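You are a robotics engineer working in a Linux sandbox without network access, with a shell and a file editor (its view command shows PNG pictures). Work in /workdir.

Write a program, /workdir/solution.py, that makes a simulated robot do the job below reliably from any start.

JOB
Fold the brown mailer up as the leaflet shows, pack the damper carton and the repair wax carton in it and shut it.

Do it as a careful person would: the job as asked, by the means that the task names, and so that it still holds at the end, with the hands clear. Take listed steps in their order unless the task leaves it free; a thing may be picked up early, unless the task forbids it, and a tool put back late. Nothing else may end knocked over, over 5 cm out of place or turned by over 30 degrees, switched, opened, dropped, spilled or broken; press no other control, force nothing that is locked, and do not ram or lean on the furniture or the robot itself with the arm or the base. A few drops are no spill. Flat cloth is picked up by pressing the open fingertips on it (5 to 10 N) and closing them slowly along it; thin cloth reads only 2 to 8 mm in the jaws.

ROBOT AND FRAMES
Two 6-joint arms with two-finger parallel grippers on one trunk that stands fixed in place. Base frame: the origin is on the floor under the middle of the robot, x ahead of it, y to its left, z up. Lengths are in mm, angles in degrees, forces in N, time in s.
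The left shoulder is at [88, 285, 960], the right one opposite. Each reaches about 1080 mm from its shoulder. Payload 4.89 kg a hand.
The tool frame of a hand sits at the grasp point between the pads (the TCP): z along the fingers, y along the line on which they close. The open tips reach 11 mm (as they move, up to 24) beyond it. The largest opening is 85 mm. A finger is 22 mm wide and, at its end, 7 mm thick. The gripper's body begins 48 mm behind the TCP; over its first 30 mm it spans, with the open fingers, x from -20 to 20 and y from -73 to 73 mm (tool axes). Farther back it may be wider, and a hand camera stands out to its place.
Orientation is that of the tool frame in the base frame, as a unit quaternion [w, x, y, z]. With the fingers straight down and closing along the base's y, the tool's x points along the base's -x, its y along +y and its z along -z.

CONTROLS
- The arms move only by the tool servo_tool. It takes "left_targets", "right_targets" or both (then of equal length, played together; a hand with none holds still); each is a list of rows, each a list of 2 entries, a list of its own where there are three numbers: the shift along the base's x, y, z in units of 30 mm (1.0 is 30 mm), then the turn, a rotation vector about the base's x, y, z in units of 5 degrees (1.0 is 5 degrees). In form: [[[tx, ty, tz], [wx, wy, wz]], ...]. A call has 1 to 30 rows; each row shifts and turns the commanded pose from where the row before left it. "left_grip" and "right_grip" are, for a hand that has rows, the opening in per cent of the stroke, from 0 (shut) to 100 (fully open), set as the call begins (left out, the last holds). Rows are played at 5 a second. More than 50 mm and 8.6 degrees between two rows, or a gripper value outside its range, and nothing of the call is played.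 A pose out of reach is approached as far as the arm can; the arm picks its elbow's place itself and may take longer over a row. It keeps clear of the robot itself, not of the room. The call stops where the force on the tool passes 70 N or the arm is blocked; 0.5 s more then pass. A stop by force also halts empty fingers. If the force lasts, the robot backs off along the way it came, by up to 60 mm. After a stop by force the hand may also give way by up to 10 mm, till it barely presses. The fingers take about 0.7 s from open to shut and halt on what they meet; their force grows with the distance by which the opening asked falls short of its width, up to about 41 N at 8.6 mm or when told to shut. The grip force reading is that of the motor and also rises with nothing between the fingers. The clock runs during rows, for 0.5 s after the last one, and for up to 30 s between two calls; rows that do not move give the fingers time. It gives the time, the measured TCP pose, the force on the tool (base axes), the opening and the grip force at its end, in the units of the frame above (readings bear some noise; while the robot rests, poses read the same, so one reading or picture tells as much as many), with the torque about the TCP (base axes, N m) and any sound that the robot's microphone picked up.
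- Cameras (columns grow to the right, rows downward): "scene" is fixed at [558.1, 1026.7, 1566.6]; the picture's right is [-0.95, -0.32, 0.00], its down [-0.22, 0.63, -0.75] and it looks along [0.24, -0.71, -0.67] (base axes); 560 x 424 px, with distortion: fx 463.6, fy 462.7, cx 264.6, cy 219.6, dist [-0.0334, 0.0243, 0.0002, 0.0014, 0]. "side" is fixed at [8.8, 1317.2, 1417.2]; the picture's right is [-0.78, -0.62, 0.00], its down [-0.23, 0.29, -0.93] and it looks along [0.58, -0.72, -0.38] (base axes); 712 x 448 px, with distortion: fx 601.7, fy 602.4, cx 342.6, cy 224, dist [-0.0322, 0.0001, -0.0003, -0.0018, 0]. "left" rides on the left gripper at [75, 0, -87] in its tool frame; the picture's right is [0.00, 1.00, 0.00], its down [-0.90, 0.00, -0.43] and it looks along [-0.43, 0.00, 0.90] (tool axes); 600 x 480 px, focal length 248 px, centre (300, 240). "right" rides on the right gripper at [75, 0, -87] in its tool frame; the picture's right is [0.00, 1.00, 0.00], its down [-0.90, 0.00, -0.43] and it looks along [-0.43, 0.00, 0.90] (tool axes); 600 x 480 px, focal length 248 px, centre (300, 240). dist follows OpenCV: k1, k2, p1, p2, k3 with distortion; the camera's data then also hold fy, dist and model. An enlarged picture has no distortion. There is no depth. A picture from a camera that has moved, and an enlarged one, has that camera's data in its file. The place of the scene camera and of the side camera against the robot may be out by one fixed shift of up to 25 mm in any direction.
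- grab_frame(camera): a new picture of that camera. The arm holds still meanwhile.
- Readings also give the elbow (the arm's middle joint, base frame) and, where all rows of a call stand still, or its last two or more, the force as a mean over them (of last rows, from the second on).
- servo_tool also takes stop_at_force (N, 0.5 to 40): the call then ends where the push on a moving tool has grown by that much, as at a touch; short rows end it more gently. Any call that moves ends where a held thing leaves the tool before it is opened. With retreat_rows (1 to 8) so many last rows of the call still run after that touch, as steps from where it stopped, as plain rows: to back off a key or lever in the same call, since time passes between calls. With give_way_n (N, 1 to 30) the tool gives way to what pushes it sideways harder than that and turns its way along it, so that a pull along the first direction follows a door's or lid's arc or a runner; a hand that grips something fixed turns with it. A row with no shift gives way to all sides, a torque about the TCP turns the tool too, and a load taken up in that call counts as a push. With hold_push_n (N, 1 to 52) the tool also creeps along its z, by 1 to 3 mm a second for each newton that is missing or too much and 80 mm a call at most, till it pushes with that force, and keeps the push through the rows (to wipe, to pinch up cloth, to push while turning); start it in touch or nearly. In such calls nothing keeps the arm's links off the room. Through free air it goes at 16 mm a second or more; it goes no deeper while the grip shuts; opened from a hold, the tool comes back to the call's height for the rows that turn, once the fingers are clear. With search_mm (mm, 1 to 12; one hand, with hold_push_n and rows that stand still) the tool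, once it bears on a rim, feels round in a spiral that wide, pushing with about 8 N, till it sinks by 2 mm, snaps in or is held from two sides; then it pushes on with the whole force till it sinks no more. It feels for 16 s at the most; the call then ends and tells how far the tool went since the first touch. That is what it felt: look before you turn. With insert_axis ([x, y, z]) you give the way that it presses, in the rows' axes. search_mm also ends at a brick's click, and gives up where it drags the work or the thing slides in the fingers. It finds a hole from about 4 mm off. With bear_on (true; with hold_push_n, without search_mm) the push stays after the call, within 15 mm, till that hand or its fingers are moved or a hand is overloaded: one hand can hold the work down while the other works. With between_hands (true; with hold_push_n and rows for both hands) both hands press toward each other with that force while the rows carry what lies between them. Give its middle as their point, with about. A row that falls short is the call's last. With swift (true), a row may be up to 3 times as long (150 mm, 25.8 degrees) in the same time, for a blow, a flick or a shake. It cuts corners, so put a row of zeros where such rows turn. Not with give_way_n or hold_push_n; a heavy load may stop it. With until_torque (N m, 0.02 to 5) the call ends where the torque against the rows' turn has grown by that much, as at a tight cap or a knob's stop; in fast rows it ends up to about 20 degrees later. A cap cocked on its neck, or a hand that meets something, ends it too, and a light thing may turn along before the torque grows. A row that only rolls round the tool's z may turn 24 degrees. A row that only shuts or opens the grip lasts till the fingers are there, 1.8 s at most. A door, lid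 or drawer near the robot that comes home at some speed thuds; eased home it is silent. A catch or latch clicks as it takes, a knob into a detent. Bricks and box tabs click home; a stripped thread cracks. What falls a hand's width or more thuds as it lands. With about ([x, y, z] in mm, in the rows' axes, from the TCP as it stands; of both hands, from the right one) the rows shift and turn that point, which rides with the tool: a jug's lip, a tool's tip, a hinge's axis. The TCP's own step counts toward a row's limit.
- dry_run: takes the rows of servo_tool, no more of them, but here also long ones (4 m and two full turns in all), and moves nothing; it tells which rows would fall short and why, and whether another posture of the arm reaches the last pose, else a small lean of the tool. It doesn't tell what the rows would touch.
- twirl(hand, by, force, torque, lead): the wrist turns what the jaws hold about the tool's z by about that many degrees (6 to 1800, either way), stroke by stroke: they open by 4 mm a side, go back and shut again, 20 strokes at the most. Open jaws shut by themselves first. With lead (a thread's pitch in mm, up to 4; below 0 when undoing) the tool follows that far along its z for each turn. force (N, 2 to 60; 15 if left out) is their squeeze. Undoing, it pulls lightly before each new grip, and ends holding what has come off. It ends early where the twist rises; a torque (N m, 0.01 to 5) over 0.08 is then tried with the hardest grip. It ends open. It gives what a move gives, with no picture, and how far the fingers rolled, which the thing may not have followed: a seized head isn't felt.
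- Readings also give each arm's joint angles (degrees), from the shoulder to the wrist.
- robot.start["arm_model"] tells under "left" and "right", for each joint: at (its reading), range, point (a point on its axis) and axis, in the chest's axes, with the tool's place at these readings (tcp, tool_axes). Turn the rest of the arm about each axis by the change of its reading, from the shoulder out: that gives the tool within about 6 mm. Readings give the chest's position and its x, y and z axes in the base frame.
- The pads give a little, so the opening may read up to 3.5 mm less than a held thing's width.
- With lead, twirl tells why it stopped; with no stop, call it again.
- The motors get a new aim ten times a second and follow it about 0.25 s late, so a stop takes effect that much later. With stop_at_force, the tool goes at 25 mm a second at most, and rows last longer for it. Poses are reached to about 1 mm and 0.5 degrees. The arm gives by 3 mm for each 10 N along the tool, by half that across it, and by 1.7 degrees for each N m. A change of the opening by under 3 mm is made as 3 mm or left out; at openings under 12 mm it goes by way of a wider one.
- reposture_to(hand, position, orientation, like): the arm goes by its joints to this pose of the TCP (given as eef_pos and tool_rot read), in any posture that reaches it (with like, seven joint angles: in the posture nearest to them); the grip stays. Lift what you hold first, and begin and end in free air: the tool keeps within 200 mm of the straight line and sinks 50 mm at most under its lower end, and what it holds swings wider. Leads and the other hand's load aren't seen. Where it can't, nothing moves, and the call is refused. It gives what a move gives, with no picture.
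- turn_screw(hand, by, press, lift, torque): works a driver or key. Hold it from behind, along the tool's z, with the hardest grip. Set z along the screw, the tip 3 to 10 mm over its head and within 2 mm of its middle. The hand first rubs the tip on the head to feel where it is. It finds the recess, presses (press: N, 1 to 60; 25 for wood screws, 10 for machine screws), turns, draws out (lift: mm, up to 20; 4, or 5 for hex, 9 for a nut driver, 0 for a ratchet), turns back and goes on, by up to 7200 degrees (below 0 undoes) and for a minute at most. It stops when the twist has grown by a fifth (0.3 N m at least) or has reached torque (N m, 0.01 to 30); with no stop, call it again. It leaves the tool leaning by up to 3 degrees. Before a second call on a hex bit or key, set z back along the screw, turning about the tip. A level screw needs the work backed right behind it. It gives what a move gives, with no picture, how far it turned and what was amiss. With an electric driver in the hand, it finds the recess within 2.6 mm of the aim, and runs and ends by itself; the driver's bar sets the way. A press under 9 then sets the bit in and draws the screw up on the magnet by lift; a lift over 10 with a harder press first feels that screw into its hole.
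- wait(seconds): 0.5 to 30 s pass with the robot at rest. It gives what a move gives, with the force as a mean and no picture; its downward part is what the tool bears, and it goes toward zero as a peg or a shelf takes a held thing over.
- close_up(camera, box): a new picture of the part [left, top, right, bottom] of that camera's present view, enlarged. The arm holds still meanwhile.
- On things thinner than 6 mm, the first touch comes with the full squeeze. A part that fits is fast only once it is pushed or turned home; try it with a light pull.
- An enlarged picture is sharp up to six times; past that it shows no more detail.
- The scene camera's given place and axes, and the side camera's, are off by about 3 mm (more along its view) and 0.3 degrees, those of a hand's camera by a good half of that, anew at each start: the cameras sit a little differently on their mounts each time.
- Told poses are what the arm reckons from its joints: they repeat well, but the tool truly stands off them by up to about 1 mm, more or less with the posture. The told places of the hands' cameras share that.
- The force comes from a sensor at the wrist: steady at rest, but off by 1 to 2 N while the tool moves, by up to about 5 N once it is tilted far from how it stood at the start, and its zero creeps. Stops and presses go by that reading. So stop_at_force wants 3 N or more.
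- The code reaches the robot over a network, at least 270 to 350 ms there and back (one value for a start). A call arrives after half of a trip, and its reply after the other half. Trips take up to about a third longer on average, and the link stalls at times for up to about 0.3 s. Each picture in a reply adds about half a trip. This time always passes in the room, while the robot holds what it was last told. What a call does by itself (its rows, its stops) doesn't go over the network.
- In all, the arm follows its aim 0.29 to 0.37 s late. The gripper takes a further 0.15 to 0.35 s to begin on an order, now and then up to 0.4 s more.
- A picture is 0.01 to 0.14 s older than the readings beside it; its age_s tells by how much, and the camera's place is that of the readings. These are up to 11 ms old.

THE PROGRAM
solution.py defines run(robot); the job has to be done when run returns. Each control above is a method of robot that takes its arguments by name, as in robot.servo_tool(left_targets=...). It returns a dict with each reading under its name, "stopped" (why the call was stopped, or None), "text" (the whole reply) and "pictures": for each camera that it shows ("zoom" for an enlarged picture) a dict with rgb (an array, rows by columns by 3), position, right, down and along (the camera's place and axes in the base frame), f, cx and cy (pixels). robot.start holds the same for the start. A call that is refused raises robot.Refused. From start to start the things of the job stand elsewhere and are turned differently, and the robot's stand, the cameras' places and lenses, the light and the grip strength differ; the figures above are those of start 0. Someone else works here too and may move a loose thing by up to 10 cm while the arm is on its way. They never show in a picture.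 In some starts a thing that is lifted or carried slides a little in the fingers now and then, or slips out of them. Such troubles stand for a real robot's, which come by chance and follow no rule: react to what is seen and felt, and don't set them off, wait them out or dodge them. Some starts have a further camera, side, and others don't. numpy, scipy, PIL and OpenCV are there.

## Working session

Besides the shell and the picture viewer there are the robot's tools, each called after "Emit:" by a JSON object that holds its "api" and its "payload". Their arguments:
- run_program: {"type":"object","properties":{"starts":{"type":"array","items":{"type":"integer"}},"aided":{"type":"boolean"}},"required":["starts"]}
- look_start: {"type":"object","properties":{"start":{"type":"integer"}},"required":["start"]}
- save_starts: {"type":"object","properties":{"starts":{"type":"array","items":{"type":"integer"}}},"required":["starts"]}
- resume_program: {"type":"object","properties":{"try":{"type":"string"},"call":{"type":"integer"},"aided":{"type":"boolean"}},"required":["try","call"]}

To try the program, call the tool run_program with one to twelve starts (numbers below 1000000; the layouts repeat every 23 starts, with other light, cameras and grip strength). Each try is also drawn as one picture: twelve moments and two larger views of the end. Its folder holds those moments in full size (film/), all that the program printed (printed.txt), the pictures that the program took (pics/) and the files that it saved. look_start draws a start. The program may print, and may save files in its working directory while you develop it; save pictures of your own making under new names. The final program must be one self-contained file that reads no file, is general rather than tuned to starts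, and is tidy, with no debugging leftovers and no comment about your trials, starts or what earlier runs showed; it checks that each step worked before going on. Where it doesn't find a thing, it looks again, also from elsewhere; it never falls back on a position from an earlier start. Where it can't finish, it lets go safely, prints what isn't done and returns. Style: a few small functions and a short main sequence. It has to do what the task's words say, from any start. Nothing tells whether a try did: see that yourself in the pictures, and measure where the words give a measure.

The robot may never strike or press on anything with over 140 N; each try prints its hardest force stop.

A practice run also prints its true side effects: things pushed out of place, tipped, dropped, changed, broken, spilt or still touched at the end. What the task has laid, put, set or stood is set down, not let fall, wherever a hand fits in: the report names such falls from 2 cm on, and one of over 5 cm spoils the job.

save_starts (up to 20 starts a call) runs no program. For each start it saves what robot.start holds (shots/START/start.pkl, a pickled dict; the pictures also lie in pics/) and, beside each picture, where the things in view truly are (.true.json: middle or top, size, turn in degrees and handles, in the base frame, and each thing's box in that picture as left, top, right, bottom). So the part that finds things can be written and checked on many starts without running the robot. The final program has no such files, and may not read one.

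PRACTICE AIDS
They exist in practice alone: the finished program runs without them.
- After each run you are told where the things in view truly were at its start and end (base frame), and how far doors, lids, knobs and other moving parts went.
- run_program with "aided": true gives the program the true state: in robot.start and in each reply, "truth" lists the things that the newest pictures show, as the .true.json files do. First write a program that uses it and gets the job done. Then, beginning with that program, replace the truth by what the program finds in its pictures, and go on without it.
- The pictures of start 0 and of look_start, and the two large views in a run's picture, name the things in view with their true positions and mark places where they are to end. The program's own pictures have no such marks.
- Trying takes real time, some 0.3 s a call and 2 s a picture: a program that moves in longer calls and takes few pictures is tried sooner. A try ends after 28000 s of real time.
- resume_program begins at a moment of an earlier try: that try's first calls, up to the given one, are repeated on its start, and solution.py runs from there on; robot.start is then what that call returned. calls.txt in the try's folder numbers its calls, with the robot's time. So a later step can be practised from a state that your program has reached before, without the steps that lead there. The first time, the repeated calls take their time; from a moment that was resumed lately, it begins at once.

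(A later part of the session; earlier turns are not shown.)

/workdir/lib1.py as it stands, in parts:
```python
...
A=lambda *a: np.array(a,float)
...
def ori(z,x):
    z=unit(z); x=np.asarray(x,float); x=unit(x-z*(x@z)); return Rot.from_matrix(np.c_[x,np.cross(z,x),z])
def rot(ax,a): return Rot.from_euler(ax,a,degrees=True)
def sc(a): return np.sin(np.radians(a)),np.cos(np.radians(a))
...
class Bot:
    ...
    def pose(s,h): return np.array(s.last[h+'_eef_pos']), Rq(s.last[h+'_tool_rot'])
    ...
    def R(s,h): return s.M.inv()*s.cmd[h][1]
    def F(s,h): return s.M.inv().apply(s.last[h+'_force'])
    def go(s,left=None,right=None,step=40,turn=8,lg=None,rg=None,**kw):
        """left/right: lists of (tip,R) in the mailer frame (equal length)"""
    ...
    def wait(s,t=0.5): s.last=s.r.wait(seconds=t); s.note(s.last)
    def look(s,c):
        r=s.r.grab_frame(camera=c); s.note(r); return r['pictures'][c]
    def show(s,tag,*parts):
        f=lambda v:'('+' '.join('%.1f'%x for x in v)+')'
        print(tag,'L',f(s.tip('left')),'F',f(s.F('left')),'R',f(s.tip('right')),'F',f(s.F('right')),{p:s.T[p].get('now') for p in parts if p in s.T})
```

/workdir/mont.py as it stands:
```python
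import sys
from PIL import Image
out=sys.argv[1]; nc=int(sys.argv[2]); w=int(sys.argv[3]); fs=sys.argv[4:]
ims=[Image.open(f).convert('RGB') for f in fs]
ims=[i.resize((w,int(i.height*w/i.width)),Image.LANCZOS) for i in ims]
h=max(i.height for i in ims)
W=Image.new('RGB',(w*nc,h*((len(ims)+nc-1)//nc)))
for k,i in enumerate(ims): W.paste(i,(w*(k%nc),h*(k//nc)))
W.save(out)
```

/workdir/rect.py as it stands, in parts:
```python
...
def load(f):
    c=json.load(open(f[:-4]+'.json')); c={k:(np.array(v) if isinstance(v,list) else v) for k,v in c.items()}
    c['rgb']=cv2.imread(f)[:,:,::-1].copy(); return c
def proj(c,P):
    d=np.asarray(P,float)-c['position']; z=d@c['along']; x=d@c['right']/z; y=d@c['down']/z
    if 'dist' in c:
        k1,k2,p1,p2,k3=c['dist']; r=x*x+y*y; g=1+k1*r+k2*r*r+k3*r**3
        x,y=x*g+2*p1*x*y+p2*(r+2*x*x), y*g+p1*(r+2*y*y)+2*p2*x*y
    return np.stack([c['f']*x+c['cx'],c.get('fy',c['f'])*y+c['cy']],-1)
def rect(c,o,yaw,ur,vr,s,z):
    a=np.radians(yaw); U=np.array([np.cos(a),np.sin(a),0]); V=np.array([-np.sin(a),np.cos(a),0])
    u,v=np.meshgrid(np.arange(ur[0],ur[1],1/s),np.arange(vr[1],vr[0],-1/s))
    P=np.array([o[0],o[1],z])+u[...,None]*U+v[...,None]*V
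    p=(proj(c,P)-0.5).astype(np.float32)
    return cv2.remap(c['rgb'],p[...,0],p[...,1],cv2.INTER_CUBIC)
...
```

Emit:
{"api": "run_program", "payload": {"starts": [9], "aided": true}}

```text
start 9: the program ran to its end; ended at 69 s after 41 calls; force stops 0; side effects: sm mailer is still touched; picture: runs/010_start9/film.png
truly, at the start (base frame, mm): brown mailer middle [709.0, 235.0, 741.0], turned -90.0 degrees; damper carton middle [816.0, -109.0, 761.0], turned 84.0 degrees; brown mailer inside top [713.0, 235.0, 743.0], turned -90.0 degrees; repair wax carton middle [737.0, -101.0, 760.0], turned 84.0 degrees; brown mailer left front ear middle [622.0, 350.0, 741.0], turned to -0.0 degrees (shut 90.0, open 0.0); brown mailer front wall middle [621.0, 235.0, 741.0], turned to 0.0 degrees (shut 90.0, open 0.0); brown mailer left outer wall middle [708.0, 360.0, 741.0], turned to -0.0 degrees (shut 90.0, open 0.0); brown mailer left wall top middle [708.0, 395.0, 741.0], turned to 0.0 degrees (shut 90.0, open 0.0); brown mailer left inner wall middle [708.0, 429.0, 741.0], turned to 0.0 degrees (shut 90.0, open 0.0); brown mailer right front ear middle [622.0, 120.0, 741.0], turned to -0.0 degrees (shut 90.0, open 0.0); brown mailer left back ear middle [795.0, 350.0, 741.0], turned to 0.0 degrees (shut 90.0, open 0.0); brown mailer back wall middle [797.0, 235.0, 741.0], turned to -0.0 degrees (shut 90.0, open 0.0); brown mailer right outer wall middle [709.0, 110.0, 741.0], turned to -0.0 degrees (shut 90.0, open 0.0); brown mailer right wall top middle [709.0, 75.0, 741.0], turned to 0.0 degrees (shut 90.0, open 0.0); brown mailer right back ear middle [796.0, 120.0, 741.0], turned to 0.0 degrees (shut 90.0, open 0.0); brown mailer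 right inner wall middle [709.0, 41.0, 741.0], turned to 0.0 degrees (shut 90.0, open 0.0)
truly, at the end (base frame, mm): brown mailer middle [713.0, 236.0, 741.0], turned -89.0 degrees; damper carton middle [816.0, -109.0, 761.0], turned 84.0 degrees; brown mailer inside top [717.0, 236.0, 743.0], turned -89.0 degrees; repair wax carton middle [737.0, -101.0, 760.0], turned 84.0 degrees; brown mailer back wall middle [801.0, 237.0, 741.0], turned to 0.0 degrees (shut 90.0, open 0.0); brown mailer front wall middle [627.0, 235.0, 752.0], turned to 18.9 degrees (shut 90.0, open 0.0); brown mailer left back ear middle [798.0, 352.0, 742.0], turned to 0.0 degrees (shut 90.0, open 0.0); brown mailer right front ear middle [629.0, 120.0, 751.0], turned to 0.0 degrees (shut 90.0, open 0.0); brown mailer lid middle [887.0, 238.0, 741.0], turned to -0.0 degrees (shut 90.0, open 0.0); brown mailer left outer wall middle [711.0, 361.0, 742.0], turned to 0.0 degrees (shut 90.0, open 0.0); brown mailer right back ear middle [801.0, 122.0, 742.0], turned to 0.0 degrees (shut 90.0, open 0.0); brown mailer right outer wall middle [714.0, 111.0, 742.0], turned to 0.0 degrees (shut 90.0, open 0.0); brown mailer left lid wing middle [886.0, 343.0, 742.0], turned to 0.0 degrees (shut 90.0, open 0.0); brown mailer left wall top middle [711.0, 396.0, 742.0], turned to -0.0 degrees (shut 90.0, open 0.0); brown mailer right lid wing middle [889.0, 133.0, 742.0], turned to 0.0 degrees (shut 90.0, open 0.0); brown mailer left front ear middle [626.0, 350.0, 751.0], turned to 0.0 degrees (shut 90.0, open 0.0)
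truly, parts that move: brown mailer left front ear turns from 90 (shut) to 0 (open) degrees: -0 at the start, -0 to -0 on the way, 0 at the end; brown mailer front wall turns from 90 (shut) to 0 (open) degrees: 0 at the start, 0 to 46.1 on the way, 18.9 at the end; brown mailer left outer wall turns from 90 (shut) to 0 (open) degrees: -0 at the start, -0 to -0 on the way, 0 at the end; brown mailer left wall top turns from 90 (shut) to 0 (open) degrees: 0 at the start, 0 to 0 on the way, -0 at the end; brown mailer left inner wall turns from 90 (shut) to 0 (open) degrees: 0 at the start, 0 to 0 on the way, 0 at the end; brown mailer right front ear turns from 90 (shut) to 0 (open) degrees: -0 at the start, -0 to -0 on the way, 0 at the end; brown mailer left back ear turns from 90 (shut) to 0 (open) degrees: 0 at the start, 0 to 0 on the way, 0 at the end; brown mailer back wall turns from 90 (shut) to 0 (open) degrees: -0 at the start, -0 to -0 on the way, 0 at the end
ed in row 1 (right hand): the force on the tool changed by as much as was asked; the commanded pose now lies on the row's line, as far along as the tool got
touch L (0.3 40.3 7.7) F (1.3 -4.7 30.6) R (35.0 -82.2 -10.6) F (-0.1 -0.4 0.9) {}
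push L (-1.1 42.6 7.7) F (-1.1 1.2 28.7) R (34.7 -72.0 -11.1) F (2.1 -11.5 1.3) {'front wall': -0.0}
lift L (-1.2 42.8 7.8) F (-1.3 2.3 28.1) R (35.0 -71.2 -7.8) F (1.4 -12.0 -0.7) {'front wall': 2.9}
lift L (-1.2 42.9 7.8) F (-1.4 2.2 28.5) R (35.2 -70.7 -2.8) F (0.9 -11.3 -0.9) {'front wall': 7.2}
lift L (-1.2 42.9 7.8) F (-1.0 2.4 28.1) R (34.7 -69.6 2.4) F (0.8 -10.1 -1.3) {'front wall': 12.0}
lift L (-1.2 43.0 7.8) F (-1.1 2.4 28.5) R (34.7 -68.4 7.3) F (1.9 -10.4 -1.0) {'front wall': 16.7}
lift L (-1.2 43.0 7.8) F (-1.2 2.6 28.5) R (34.7 -66.1 13.5) F (1.7 -9.6 -0.8) {'front wall': 22.4}
lift L (-1.2 43.1 7.8) F (-1.3 2.5 28.4) R (35.1 -59.6 19.6) F (-0.5 -0.4 0.3) {'front wall': 5.9}
lift L (-1.2 43.1 7.7) F (-1.1 2.1 29.2) R (35.2 -47.2 24.5) F (-0.3 -0.6 -0.1) {'front wall': 5.9}
lift L (-1.2 43.0 7.8) F (-1.4 2.0 28.7) R (34.6 -34.7 29.8) F (0.2 -0.7 -0.2) {'front wall': 5.9}
off L (-1.3 43.0 7.8) F (-1.5 2.4 28.0) R (34.6 -49.0 60.6) F (-0.3 -0.1 0.3) {'front wall': 5.9}
== broad 14
STOP stopped in row 1 (right hand): the force on the tool changed by as much as was asked; the commanded pose now lies on the row's line, as far along as the tool got
touch L (-1.1 43.0 7.7) F (-1.5 2.1 28.6) R (35.2 -132.6 0.0) F (0.1 -0.1 0.9) {}
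push L (-1.2 43.0 7.8) F (-1.0 3.4 30.3) R (35.2 -126.4 -0.2) F (2.7 -13.2 4.0) {'front wall': 5.7}
lift L (-1.2 43.0 7.7) F (-1.1 3.2 29.8) R (34.9 -125.6 4.8) F (1.3 -12.2 1.3) {'front wall': 10.0}
lift L (-1.2 43.0 7.8) F (-1.0 3.5 30.3) R (34.8 -124.7 9.3) F (1.4 -11.3 0.6) {'front wall': 14.4}
lift L (-1.2 43.1 7.7) F (-1.2 3.3 30.5) R (35.1 -122.7 14.0) F (0.9 -9.5 0.4) {'front wall': 19.1}
lift L (-1.2 43.1 7.8) F (-1.0 3.3 30.1) R (34.8 -120.7 19.4) F (2.1 -11.0 0.5) {'front wall': 24.0}
lift L (-1.2 43.1 7.8) F (-1.2 3.4 30.3) R (34.9 -118.7 24.0) F (1.4 -9.5 0.2) {'front wall': 28.8}
lift L (-1.2 43.1 7.7) F (-1.2 3.2 30.4) R (35.0 -115.3 29.3) F (0.5 -8.1 0.1) {'front wall': 34.5}
lift L (-1.2 43.1 7.7) F (-0.9 3.5 30.4) R (34.9 -111.5 35.1) F (0.4 -6.4 0.5) {'front wall': 40.6}
lift L (-1.2 43.1 7.7) F (-0.8 3.3 30.6) R (35.0 -107.4 39.4) F (0.1 -5.6 -0.2) {'front wall': 46.1}
off L (-1.2 43.1 7.7) F (-1.3 3.3 30.2) R (35.7 -116.8 72.0) F (-0.2 -0.3 0.1) {'front wall': 18.9}
```

```bash
cd /workdir; head -12 runs/010_start9/printed.txt | cut -c1-150; cat lib1.py > solution.py; cat >> solution.py <<'E'
def run(robot):
    b=Bot(robot); b.o=A(713,236,740); b.M=rot('z',-89.3)
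    RB=ori([0,0,-1],[1,0,0]); v=-56.5
    def at(t,r=45,lean=35):
        s,c=sc(t); R=rot('x',lean)*RB
        p=A(45,v-r*c-1.5*s,1.5+r*s-1.5*c)
        return p+R.apply([0,7,0]),R
    b.go(right=(A(45,-140,60),rot('x',35)*RB)); b.go(right=(A(45,-140,7),rot('x',35)*RB))
    def sweep(a0,a1,st=10):
        for t in np.linspace(a0,a1,int(abs(a1-a0)/st)+1):
            b.go(right=[at(t,lean=35 if t<90 else 50)]*3,step=5)
            print('%d:%.1f(%.1f %.1f)'%(t, b.T['front wall']['now'],*b.F('right')[1:]),end='  ')
        print()
    sweep(15,75,15); sweep(60,15,15)
    sweep(30,90,15); sweep(75,30,15)
    sweep(45,120,15); sweep(105,30,15)
    b.wait(15); b.show('rel','front wall')
    sweep(45,135,15); sweep(120,30,15)
    b.wait(20); b.show('rel','front wall')
    b.look('right')
E
```

```text
L hold L (0.3 40.0 7.8) F (1.4 -5.6 30.6) R (35.5 -101.3 25.8) F (-0.2 0.0 0.3) {}
== pad 7
STOP stopped in row 1 (right hand): the force on the tool changed by as much as was asked; the commanded pose now lies on the row's line, as far along
touch L (0.3 40.1 7.8) F (1.6 -5.3 30.6) R (35.5 -83.0 -10.7) F (0.4 -0.4 1.2) {}
push L (0.3 40.1 7.7) F (1.2 -5.0 30.2) R (34.7 -75.3 -10.9) F (1.3 -7.0 1.4) {'front wall': -0.0}
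lift L (0.3 40.2 7.7) F (1.2 -4.8 30.4) R (34.9 -74.9 -7.5) F (0.9 -6.6 -0.9) {'front wall': 2.9}
lift L (0.3 40.2 7.7) F (1.5 -4.9 30.6) R (34.8 -74.3 -2.2) F (1.0 -5.9 -2.0) {'front wall': 7.5}
lift L (0.3 40.3 7.7) F (1.2 -4.9 30.6) R (34.7 -71.8 4.9) F (-0.1 -0.3 -0.4) {'front wall': 0.1}
off L (0.3 40.3 7.8) F (1.1 -4.8 30.2) R (34.3 -87.1 34.3) F (-0.1 0.1 -0.1) {'front wall': 0.1}
== pad 14
STOP stopped in row 1 (right hand): the force on the tool changed by as much as was asked; the commanded pose now lies on the row's line, as far along
touch L (0.3 40.3 7.7) F (1.3 -4.7 30.6) R (35.0 -82.2 -10.6) F (-0.1 -0.4 0.9) {}
```

Emit:
{"api": "resume_program", "payload": {"try": "runs/010_start9", "call": 41, "aided": true}}

```text
start 9: the program ran to its end; ended at 198 s after 49 calls; force stops 0; side effects: sm mailer is still touched; picture: runs/011_start9/film.png
truly, at the start (base frame, mm): brown mailer middle [709.0, 235.0, 741.0], turned -90.0 degrees; damper carton middle [816.0, -109.0, 761.0], turned 84.0 degrees; brown mailer inside top [713.0, 235.0, 743.0], turned -90.0 degrees; repair wax carton middle [737.0, -101.0, 760.0], turned 84.0 degrees; brown mailer left front ear middle [622.0, 350.0, 741.0], turned to -0.0 degrees (shut 90.0, open 0.0); brown mailer front wall middle [621.0, 235.0, 741.0], turned to 0.0 degrees (shut 90.0, open 0.0); brown mailer left outer wall middle [708.0, 360.0, 741.0], turned to -0.0 degrees (shut 90.0, open 0.0); brown mailer left wall top middle [708.0, 395.0, 741.0], turned to 0.0 degrees (shut 90.0, open 0.0); brown mailer left inner wall middle [708.0, 429.0, 741.0], turned to 0.0 degrees (shut 90.0, open 0.0); brown mailer right front ear middle [622.0, 120.0, 741.0], turned to -0.0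 degrees (shut 90.0, open 0.0); brown mailer left back ear middle [795.0, 350.0, 741.0], turned to 0.0 degrees (shut 90.0, open 0.0); brown mailer back wall middle [797.0, 235.0, 741.0], turned to -0.0 degrees (shut 90.0, open 0.0); brown mailer right outer wall middle [709.0, 110.0, 741.0], turned to -0.0 degrees (shut 90.0, open 0.0); brown mailer right wall top middle [709.0, 75.0, 741.0], turned to 0.0 degrees (shut 90.0, open 0.0); brown mailer right back ear middle [796.0, 120.0, 741.0], turned to 0.0 degrees (shut 90.0, open 0.0); brown mailer right inner wall middle [709.0, 41.0, 741.0], turned to 0.0 degrees (shut 90.0, open 0.0)
truly, at the end (base frame, mm): brown mailer middle [713.0, 236.0, 741.0], turned -89.0 degrees; damper carton middle [816.0, -109.0, 761.0], turned 84.0 degrees; brown mailer inside top [717.0, 236.0, 743.0], turned -89.0 degrees; repair wax carton middle [737.0, -101.0, 760.0], turned 84.0 degrees; brown mailer back wall middle [801.0, 237.0, 741.0], turned to 0.0 degrees (shut 90.0, open 0.0); brown mailer front wall middle [646.0, 234.0, 771.0], turned to 71.2 degrees (shut 90.0, open 0.0); brown mailer right front ear middle [648.0, 120.0, 770.0], turned to -0.0 degrees (shut 90.0, open 0.0); brown mailer left back ear middle [797.0, 352.0, 742.0], turned to 0.0 degrees (shut 90.0, open 0.0); brown mailer lid middle [887.0, 238.0, 741.0], turned to -0.0 degrees (shut 90.0, open 0.0); brown mailer left outer wall middle [711.0, 361.0, 742.0], turned to 0.1 degrees (shut 90.0, open 0.0); brown mailer right back ear middle [801.0, 122.0, 742.0], turned to 0.0 degrees (shut 90.0, open 0.0); brown mailer right outer wall middle [715.0, 111.0, 742.0], turned to 0.1 degrees (shut 90.0, open 0.0); brown mailer left front ear middle [644.0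, 349.0, 770.0], turned to -0.0 degrees (shut 90.0, open 0.0); brown mailer left lid wing middle [886.0, 344.0, 742.0], turned to 0.0 degrees (shut 90.0, open 0.0); brown mailer left wall top middle [710.0, 395.0, 742.0], turned to -0.0 degrees (shut 90.0, open 0.0); brown mailer right wall top middle [715.0, 76.0, 742.0], turned to -0.0 degrees (shut 90.0, open 0.0)
truly, parts that move: brown mailer left front ear turns from 90 (shut) to 0 (open) degrees: -0 at the start, -0 to -0 on the way, -0 at the end; brown mailer front wall turns from 90 (shut) to 0 (open) degrees: 0 at the start, 0 to 133.1 on the way, 71.2 at the end; brown mailer left outer wall turns from 90 (shut) to 0 (open) degrees: -0 at the start, -0 to 0.2 on the way, 0.1 at the end; brown mailer left wall top turns from 90 (shut) to 0 (open) degrees: 0 at the start, 0 to 0 on the way, -0 at the end; brown mailer left inner wall turns from 90 (shut) to 0 (open) degrees: 0 at the start, 0 to 0 on the way, 0 at the end; brown mailer right front ear turns from 90 (shut) to 0 (open) degrees: -0 at the start, -0 to -0 on the way, -0 at the end; brown mailer left back ear turns from 90 (shut) to 0 (open) degrees: 0 at the start, 0 to 0 on the way, 0 at the end; brown mailer back wall turns from 90 (shut) to 0 (open) degrees: -0 at the start, -0 to 1.6 on the way, 0 at the end
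15:31.6(-4.0 -0.1)  30:41.6(-2.6 -2.8)  45:49.7(-2.6 -3.6)  60:60.2(-3.6 -3.2)  75:75.5(-3.9 -2.7)  
60:63.9(-2.5 -0.3)  45:52.5(-1.8 -0.3)  30:42.2(-0.9 0.0)  15:37.1(-1.1 0.5)  
30:42.7(-1.7 -1.0)  45:52.1(-1.9 -1.9)  60:63.9(-3.1 -2.1)  75:75.6(-3.8 -2.7)  90:85.9(-4.9 -0.1)  
75:75.7(-2.2 -1.5)  60:64.2(-1.8 -0.2)  45:52.5(-1.4 -0.1)  30:44.2(-1.0 -0.1)  
45:52.4(-1.5 -1.1)  60:63.9(-2.5 -1.9)  75:75.7(-3.0 -2.3)  90:86.1(-4.3 -0.5)  105:100.1(-5.0 0.7)  120:115.1(-4.2 2.8)  
105:101.9(-2.6 1.0)  90:85.9(-2.9 -1.2)  75:75.9(-1.2 -1.0)  60:64.5(-0.9 0.0)  45:59.9(-0.5 -0.1)  30:59.9(-1.0 0.0)  
rel L (0.4 39.1 7.8) F (-1.2 2.6 30.8) R (44.6 -101.7 19.1) F (-0.3 -0.9 0.1) {'front wall': 59.9}
45:59.9(-1.1 -0.1)  60:64.0(-1.4 -0.8)  75:76.3(-2.0 -1.0)  90:86.2(-3.3 0.9)  105:101.9(-4.5 1.2)  120:116.8(-3.7 3.1)  135:133.1(-3.7 4.0)  
120:117.3(-3.1 0.5)  105:101.9(-1.8 0.5)  90:86.7(-1.5 -0.8)  75:76.6(-1.0 -0.3)  60:71.2(-0.6 -0.3)  45:71.2(-0.9 0.2)  30:71.2(-1.1 0.5)  
rel L (0.4 38.8 7.8) F (-0.6 1.9 30.8) R (44.0 -102.0 19.7) F (-0.3 -1.0 0.3) {'front wall': 71.2}
```

```bash
cd /workdir
python3 -c "
from rect import *
import pickle
ims=[]
for s in range(23):
    d=pickle.load(open(f'shots/{s}/start.pkl','rb'))
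    out=None
    for k in ['side','right','left','scene']:
        if k not in d['pictures']: continue
        c=d['pictures'][k]; im=rect(c,(0,0),-90,(-950,650),(450,1300),0.25,740)
        if k=='scene': out=im
    for x in (600,800,1000,1200): cv2.line(out,(0,int((1300-x)/4)),(400,int((1300-x)/4)),(255,0,0),1)
    for y in (0,400): cv2.line(out,(int((950-y)/4),0),(int((950-y)/4),300),(255,0,0),1)
    cv2.putText(out,str(s)+(' S' if 'side' in d['pictures'] else ''),(5,20),0,.7,(255,255,0),2)
    ims.append(out)
ims+= [ims[0]*0]*2
cv2.imwrite('m.png',np.vstack([np.hstack(ims[i:i+5]) for i in range(0,25,5)])[:,:,::-1])
"
```

```text
(no output)
```

View /workdir/m.png

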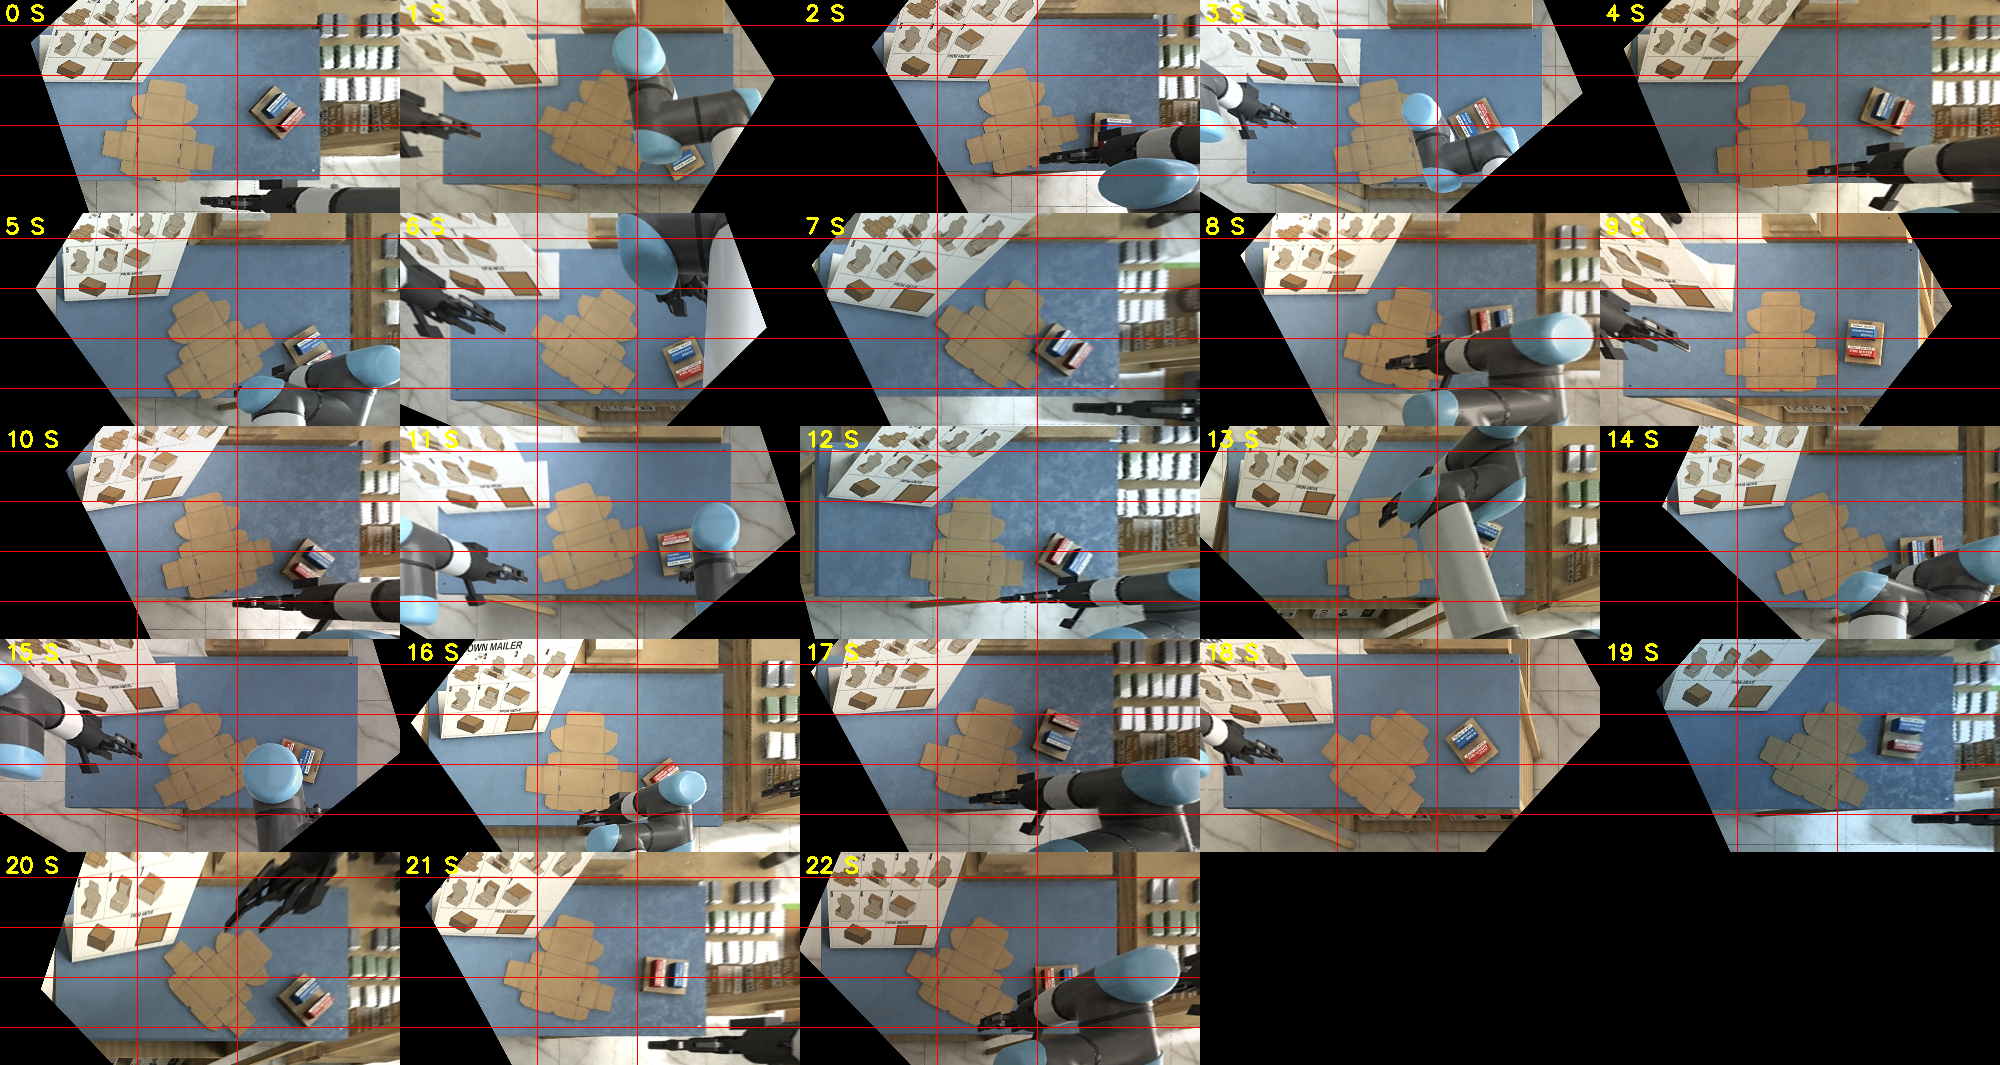

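```bash
cd /workdir; cat > viz.py <<'E'
"""offline kinematics, clearances and drawing (development only)"""
import numpy as np, cv2, pickle
from scipy.spatial import ConvexHull
from scipy.spatial.transform import Rotation as Rot
from scipy.optimize import nnls
AM=pickle.load(open('/workdir/shots/0/start.pkl','rb'))['arm_model']
J=[0,1,3,4,5,6]
def fk(h,q):
    m=AM[h]; R=np.eye(3); t=np.zeros(3); pts=[]; axs=[]
    for j,qq in zip(J,q):
        p=np.array(m['point'][j])+[0,0,960]; a=np.array(m['axis'][j]); a/=np.linalg.norm(a)
        pts.append(R@p+t); axs.append(R@a)
        Q=Rot.from_rotvec(a*np.radians(qq-m['at'][j])).as_matrix()
        t=R@(p-Q@p)+t; R=R@Q
    return R@(np.array(m['tcp'])+[0,0,960])+t, R@np.array(m['tool_axes']).T, np.array(pts), np.array(axs)
def q0(h): return np.array(AM[h]['at'])[J]
def ik(h,p,R,q):
    q=np.array(q,float); lo,hi=np.array(AM[h]['range'])[J].T
    for _ in range(60):
        t,M,P,X=fk(h,q); e=np.r_[p-t,300*Rot.from_matrix(R@M.T).as_rotvec()]
        if np.linalg.norm(e)<.3: break
        Jm=np.r_[np.cross(X,t-P).T,300*X.T]
        d=np.degrees(Jm.T@np.linalg.solve(Jm@Jm.T+100*np.eye(6),e)); q=np.clip(q+d*min(1,10/abs(d).max()),lo,hi)
    return q,np.linalg.norm(e)
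def cyl(a,b,r,n=12):
    d=(b-a)/np.linalg.norm(b-a); x=np.cross(d,[.3,.5,.8]); x/=np.linalg.norm(x); y=np.cross(d,x)
    c=np.array([x*np.cos(t)+y*np.sin(t) for t in np.arange(n)*2*np.pi/n])*r
    return np.r_[a+c,b+c]
def arm(h,q):
    t,M,P,X=fk(h,q); z=M[:,2]; e=P[2]-X[1]*((P[2]-P[1])@X[1]); c=t-242*z
    u=lambda v:v/np.linalg.norm(v); a=u(P[4]-P[3]); b=u(c-P[4])
    return {'upper':cyl(P[1],e,55),'elbow':cyl(e-u(P[2]-e)*60,P[2]+u(P[2]-e)*50,60),'fore':cyl(P[2],P[3],44),'w1':cyl(P[3]-a*55,P[4],42),'w2':cyl(P[4]-b*55,c,42),'w3':cyl(c-55*z,t-135*z,42)}
def tipz(w): return np.sqrt(57.5**2-(w/2-5.7)**2)-33
def prism(yz,hx): return np.array([[s*hx,y,z] for y,z in yz for s in(-1,1)],float)
def gripper(w):
    T=tipz(w); g={}; a=w/2; k=1-w/85; dy,dz=62-6.5*k,-87.6+23.8*k
    for s,n in((1,'+'),(-1,'-')):
        f=lambda L:[(s*y,z) for y,z in L]
        g['pad'+n]=prism(f([(a,T),(a+7.3,T),(a+7.3,T-37.5),(a,T-37.5)]),11)
        g['fol'+n]=prism(f([(a+7,T-16),(a+13,T-22),(a+15,T-38),(a+30.5,T-48),(a+29,T-56),(a+2,T-48),(a+2,T-37)]),13.5)
        g['lnk'+n]=prism(f([(a+13,T-41),(a+2,T-46),(8,-80),(19,-80)]),19.5)
        g['cpl'+n]=prism(f([(a+30.5,T-48),(dy+6,dz),(dy,dz-7),(31,-90),(a+20,T-54)]),11)
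    g['base']=cyl(np.array([0,0,-138.]),np.array([0,0,-85.]),39); g['palm']=prism([(-38,-90),(38,-90),(30,-63),(-30,-63)],30)
    c=np.array([75,0,-87.]); al=np.array([-.43,0,.9]); dn=np.array([-.9,0,-.43])
    g['cam']=np.array([c+al*i+dn*j+[0,k,0] for i in(2,-26) for j in(-22,22) for k in(-22,22)])
    g['stalk']=cyl(np.array([35,0,-130.]),c-al*20,10,6)
    return g
def place(g,p,R): return {k:v@R.T+p for k,v in g.items()}
EAR=[(0,2.5),(49,2.5),(52,6),(52,44.5),(27,58.5),(0,60.5)]
WING=[(0,2),(10,4),(18,7.5),(27,14),(36,23),(45,35),(53,48),(53,83),(0,102)]
def mailer(a):
    """a: dict of hinge angles by the truth's names; parts in the mailer frame"""
    out={}
    def T(p=(0,0,0),ax='x',d=0):
        m=np.eye(4); m[:3,:3]=Rot.from_euler(ax,d,degrees=True).as_matrix(); m[:3,3]=p; return m
    def add(n,m,poly): out[n]=(np.array([[x,y,z,1] for x,y in poly for z in(-1.5,1.5)])@m.T)[:,:3]
    rc=lambda x0,x1,y0,y1:[(x0,y0),(x1,y0),(x1,y1),(x0,y1)]
    F=T((0,0,1.5)); add('floor',F,rc(-93,93,-56.5,56.5)); g=lambda n:a.get(n,0)
    W={}
    for n,e,H in(('front',-1,62),('back',1,63.3)):
        W[n]=m=F@T((0,e*56.5,0),'x',e*g(n+' wall')); add(n+' wall',m,rc(-90,90,0,e*H))
        for s,sn in((1,'right'),(-1,'left')):
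            nm=f'{sn} {n} ear'; add(nm,m@T((s*90,0,0),'y',-s*g(nm)),[(s*x,e*y) for x,y in EAR])
    L=W['back']@T((0,63.3,0),'x',g('lid')); add('lid',L,rc(-82,82,0,108.5))
    add('tuck flap',L@T((0,108.5,0),'x',g('tuck flap')),[(-77,0),(77,0),(77,38),(72,50),(58,56.5),(-58,56.5),(-72,50),(-77,38)])
    for s,sn in((1,'right'),(-1,'left')):
        add(sn+' lid wing',L@T((s*82,0,0),'y',-s*g(sn+' lid wing')),[(s*x,y) for x,y in WING])
        m=F@T((s*93,0,0),'y',-s*g(sn+' outer wall')); add(sn+' outer wall',m,rc(0,s*63,-57.5,57.5))
        m=m@T((s*63,0,0),'y',-s*g(sn+' wall top')); add(sn+' wall top',m,rc(0,s*6.4,-53.5,53.5))
        m=m@T((s*6.4,0,0),'y',-s*g(sn+' inner wall')); add(sn+' inner wall',m,[(0,-53.5),(s*60,-51),(s*60,51),(0,53.5)])
    return out
def dist(A,B):
    ca,cb=A.mean(0),B.mean(0); d=np.linalg.norm(ca-cb)-np.linalg.norm(A-ca,axis=1).max()-np.linalg.norm(B-cb,axis=1).max()
    if d>60: return d
    M=np.r_[np.c_[(A-ca).T,-(B-ca).T],[1e4*(np.arange(len(A)+len(B))<len(A)),1e4*(np.arange(len(A)+len(B))>=len(A))]]
    return nnls(M,np.array([0,0,0,1e4,1e4]),maxiter=500)[1]
def near(G,H,lim):
    return sorted((round(d,1),a,b) for a in G for b in H for d in [dist(G[a],H[b])] if d<lim)
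def draw(groups,az,el,centre,span,size=(500,420)):
    a,e=np.radians([az,el]); f=-np.array([np.cos(a)*np.cos(e),np.sin(a)*np.cos(e),np.sin(e)]); r=np.array([-np.sin(a),np.cos(a),0]); d=np.cross(f,r)
    W,H=size; s=W/span; im=np.full((H,W,3),250,np.uint8); Z=np.full((H,W),1e9); ID=np.zeros((H,W),int); k=0
    for parts,col in groups:
        for P in parts.values():
            Q=(P-centre)@np.c_[r,d,f]*s+[W/2,H/2,0]; k+=1
            x0,y0=np.clip(np.floor(Q[:,:2].min(0)),0,[W,H]).astype(int); x1,y1=np.clip(np.ceil(Q[:,:2].max(0))+1,0,[W,H]).astype(int)
            if x1<=x0 or y1<=y0: continue
            E=np.unique(ConvexHull(Q).equations.round(6),axis=0); X,Y=np.meshgrid(np.arange(x0,x1),np.arange(y0,y1))
            lo=np.full(X.shape,-1e9); hi=-lo.copy(); sh=np.zeros(X.shape)
            for n in E:
                nz=n[2] if abs(n[2])>1e-6 else 1e-6; t=-(n[0]*X+n[1]*Y+n[3])/nz
                if nz<0: m=t>lo; lo[m]=t[m]; sh[m]=.62+.38*(-.35*n[0]-.55*n[1]-.75*n[2])
                else: hi=np.minimum(hi,t)
            m=(lo<=hi)&(lo<Z[y0:y1,x0:x1]); Z[y0:y1,x0:x1][m]=lo[m]; ID[y0:y1,x0:x1][m]=k
            im[y0:y1,x0:x1][m]=np.clip(sh[m][:,None]*np.array(col),0,255)
    im[:-1,:-1][(ID[1:,:-1]!=ID[:-1,:-1])|(ID[:-1,1:]!=ID[:-1,:-1])]=30
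    return im
def label(im,t): cv2.putText(im,str(t),(4,16),0,.5,(0,0,200),1,cv2.LINE_AA); return im
def sheet(ims,nc,f='m.png'):
    ims=list(ims)+[ims[0]*0+255]*(-len(ims)%nc); cv2.imwrite(f,np.vstack([np.hstack(ims[i:i+nc]) for i in range(0,len(ims),nc)]))
CARD=(110,180,230); LC=(230,170,130); RC=(140,210,140)
E
python3 -c "
from viz import *
from rect import load,proj
import json
# overlay gripper model on real pictures
c=load('runs/004_start0/pics/026_side.png'); c2=load('runs/004_start0/pics/027_scene.png')
print(open('runs/004_start0/printed.txt').read()[:700])
"; python3 mont.py m.png 2 800 runs/004_start0/pics/026_side.png runs/004_start0/pics/027_scene.png
```

```text
taken
```

```bash
cd /workdir; cat lib1.py > solution.py; cat >> solution.py <<'E'
import pickle
from rect_inline import *
E
cat lib1.py > solution.py; cat >> solution.py <<'E'
import pickle
def run(robot):
    b=Bot(robot); out=[]
    c=robot.start['pictures']['scene']; al=c['along']; az=np.degrees(np.arctan2(al[1],al[0]))
    P=A(640,560,1080)
    for cam,w in((0,0),(90,0),(0,45),(0,100)):
        R=ori([0,0,-1],rot('z',az+180+cam).apply([1,0,0]))
        b.go(left=(P,R),lg=w); b.wait(1)
        for k in ('scene','side'):
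            c=robot.start['pictures'][k]
            d=P+[0,0,80]-c['position']; z=d@c['along']; x=c['f']*(d@c['right'])/z+c['cx']; y=c['f']*(d@c['down'])/z+c['cy']; h=c['f']*110/z
            r=robot.close_up(camera=k,box=[int(x-h*1.3),int(y-h),int(x+h*1.3),int(y+h)])
            out.append((r['pictures']['zoom'],b.pose('left')[0],b.pose('left')[1].as_matrix(),b.last['left_width'],b.last['left_joint angles']))
    pickle.dump(out,open('grip.pkl','wb'))
E
```

```text
(no output)
```

Emit:
{"api": "run_program", "payload": {"starts": [0], "aided": true}}

```text
start 0: the program ran to its end; ended at 23 s after 16 calls; force stops 0; side effects: none; picture: runs/012_start0/film.png
truly, at the start (base frame, mm): brown mailer middle [696.0, 297.0, 741.0], turned -98.0 degrees; damper carton middle [871.0, -158.0, 761.0], turned 136.0 degrees; brown mailer inside top [700.0, 296.0, 743.0], turned -98.0 degrees; repair wax carton middle [816.0, -216.0, 760.0], turned 136.0 degrees; brown mailer front wall middle [610.0, 310.0, 741.0], turned to 0.0 degrees (shut 90.0, open 0.0); brown mailer left front ear middle [627.0, 423.0, 741.0], turned to -0.0 degrees (shut 90.0, open 0.0); brown mailer right front ear middle [594.0, 196.0, 741.0], turned to -0.0 degrees (shut 90.0, open 0.0); brown mailer left outer wall middle [714.0, 421.0, 741.0], turned to -0.0 degrees (shut 90.0, open 0.0); brown mailer left wall top middle [720.0, 455.0, 741.0], turned to 0.0 degrees (shut 90.0, open 0.0); brown mailer left inner wall middle [724.0, 489.0, 741.0], turned to 0.0 degrees (shut 90.0, open 0.0); brown mailer right outer wall middle [678.0, 173.0, 741.0], turned to -0.0 degrees (shut 90.0, open 0.0); brown mailer back wall middle [784.0, 284.0, 741.0], turned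 to -0.0 degrees (shut 90.0, open 0.0); brown mailer right wall top middle [673.0, 139.0, 741.0], turned to 0.0 degrees (shut 90.0, open 0.0); brown mailer left back ear middle [799.0, 398.0, 741.0], turned to 0.0 degrees (shut 90.0, open 0.0); brown mailer right inner wall middle [668.0, 105.0, 741.0], turned to 0.0 degrees (shut 90.0, open 0.0); brown mailer right back ear middle [766.0, 171.0, 741.0], turned to 0.0 degrees (shut 90.0, open 0.0)
truly, at the end (base frame, mm): brown mailer middle [696.0, 297.0, 741.0], turned -98.0 degrees; damper carton middle [871.0, -158.0, 761.0], turned 136.0 degrees; brown mailer inside top [700.0, 296.0, 743.0], turned -98.0 degrees; repair wax carton middle [816.0, -216.0, 760.0], turned 136.0 degrees; brown mailer left inner wall middle [724.0, 489.0, 741.0], turned to 0.0 degrees (shut 90.0, open 0.0); brown mailer left wall top middle [720.0, 455.0, 741.0], turned to 0.0 degrees (shut 90.0, open 0.0); brown mailer left front ear middle [627.0, 423.0, 741.0], turned to -0.0 degrees (shut 90.0, open 0.0); brown mailer left outer wall middle [714.0, 421.0, 741.0], turned to -0.0 degrees (shut 90.0, open 0.0); brown mailer left back ear middle [799.0, 398.0, 741.0], turned to 0.0 degrees (shut 90.0, open 0.0); brown mailer front wall middle [610.0, 310.0, 741.0], turned to 0.0 degrees (shut 90.0, open 0.0)
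truly, parts that move: brown mailer front wall turns from 90 (shut) to 0 (open) degrees: 0 at the start, 0 to 0 on the way, 0 at the end; brown mailer left front ear turns from 90 (shut) to 0 (open) degrees: -0 at the start, -0 to -0 on the way, -0 at the end; brown mailer right front ear turns from 90 (shut) to 0 (open) degrees: -0 at the start, -0 to -0 on the way, -0 at the end; brown mailer left outer wall turns from 90 (shut) to 0 (open) degrees: -0 at the start, -0 to -0 on the way, -0 at the end; brown mailer left wall top turns from 90 (shut) to 0 (open) degrees: 0 at the start, 0 to 0 on the way, 0 at the end; brown mailer left inner wall turns from 90 (shut) to 0 (open) degrees: 0 at the start, 0 to 0 on the way, 0 at the end; brown mailer right outer wall turns from 90 (shut) to 0 (open) degrees: -0 at the start, -0 to -0 on the way, -0 at the end; brown mailer back wall turns from 90 (shut) to 0 (open) degrees: -0 at the start, -0 to -0 on the way, -0 at the end
```

```bash
cd /workdir; python3 -c "
from viz import *
from rect import proj
ims=[]
for c,p,R,w,q in pickle.load(open('runs/012_start0/grip.pkl','rb'))[::2]:
    im=np.clip((c['rgb'][:,:,::-1]/255.)**.6*255,0,255).astype(np.uint8).copy()
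    q=np.array(q)[J]; print(fk('left',q)[0]-p)
    for n,P in {**place(gripper(w),p,R),**arm('left',q)}.items():
        if n in('upper','elbow'): continue
        h=cv2.convexHull(proj(c,P).astype(np.float32)).astype(np.int32); cv2.polylines(im,[h],True,(0,255,0),1)
    ims.append(im[:,60:-60])
sheet(ims,4)
"
```

```text
[-0.22589444 -0.44580117  0.12645137]
[ 0.04167437 -0.5111987  -0.04898881]
[-0.28077814  0.18796067  0.12696115]
[-0.28077814  0.18796067  0.02696115]
```

View /workdir/m.png

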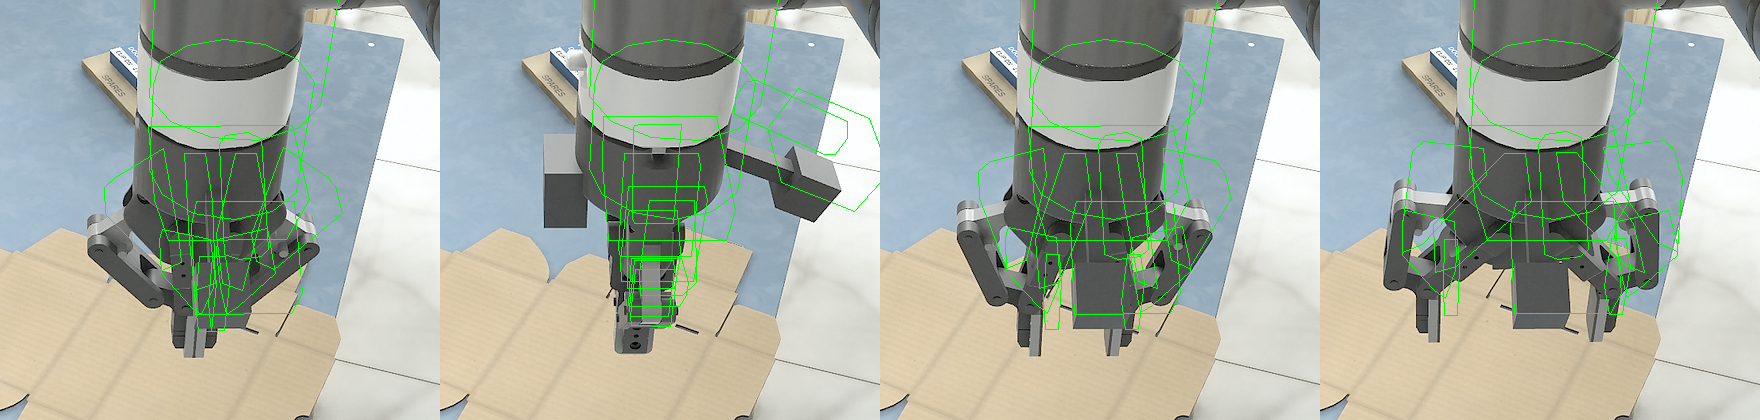

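```bash
cd /workdir; python3 - <<'E'
import re
s=open('viz.py').read()
s=s.replace("for j in(-22,22) for k in(-22,22)])","for j in(-15,15) for k in(-17,17)])\n    g['blk']=np.array([[x,y,z] for x in(-38,-62) for y in(-20,20) for z in(-85,-110)],float)")
s=s.replace("for i in(2,-26)","for i in(0,-26)")
open('viz.py','w').write(s)
E
python3 -c "
from viz import *
from rect import proj
ims=[]
D=pickle.load(open('runs/012_start0/grip.pkl','rb'))
for k in (0,2,1,3,7):
    c,p,R,w,q=D[k]
    im=np.clip((c['rgb'][:,:,::-1]/255.)**.6*255,0,255).astype(np.uint8).copy()
    im=cv2.resize(im,None,fx=1.5,fy=1.5)
    off=np.array([-18,27]) if k%2==0 else np.array([0,0])
    if k%2==0:
      for n,P in {**place(gripper(w),p,R)}.items():
        h=cv2.convexHull(((proj(c,P)+off)*1.5).astype(np.float32)).astype(np.int32); cv2.polylines(im,[h],True,(0,255,0),1)
    W=im.shape[1]; ims.append(im[-560:,W//2-280:W//2+300])
sheet(ims,3)
"
```

```text
(no output)
```

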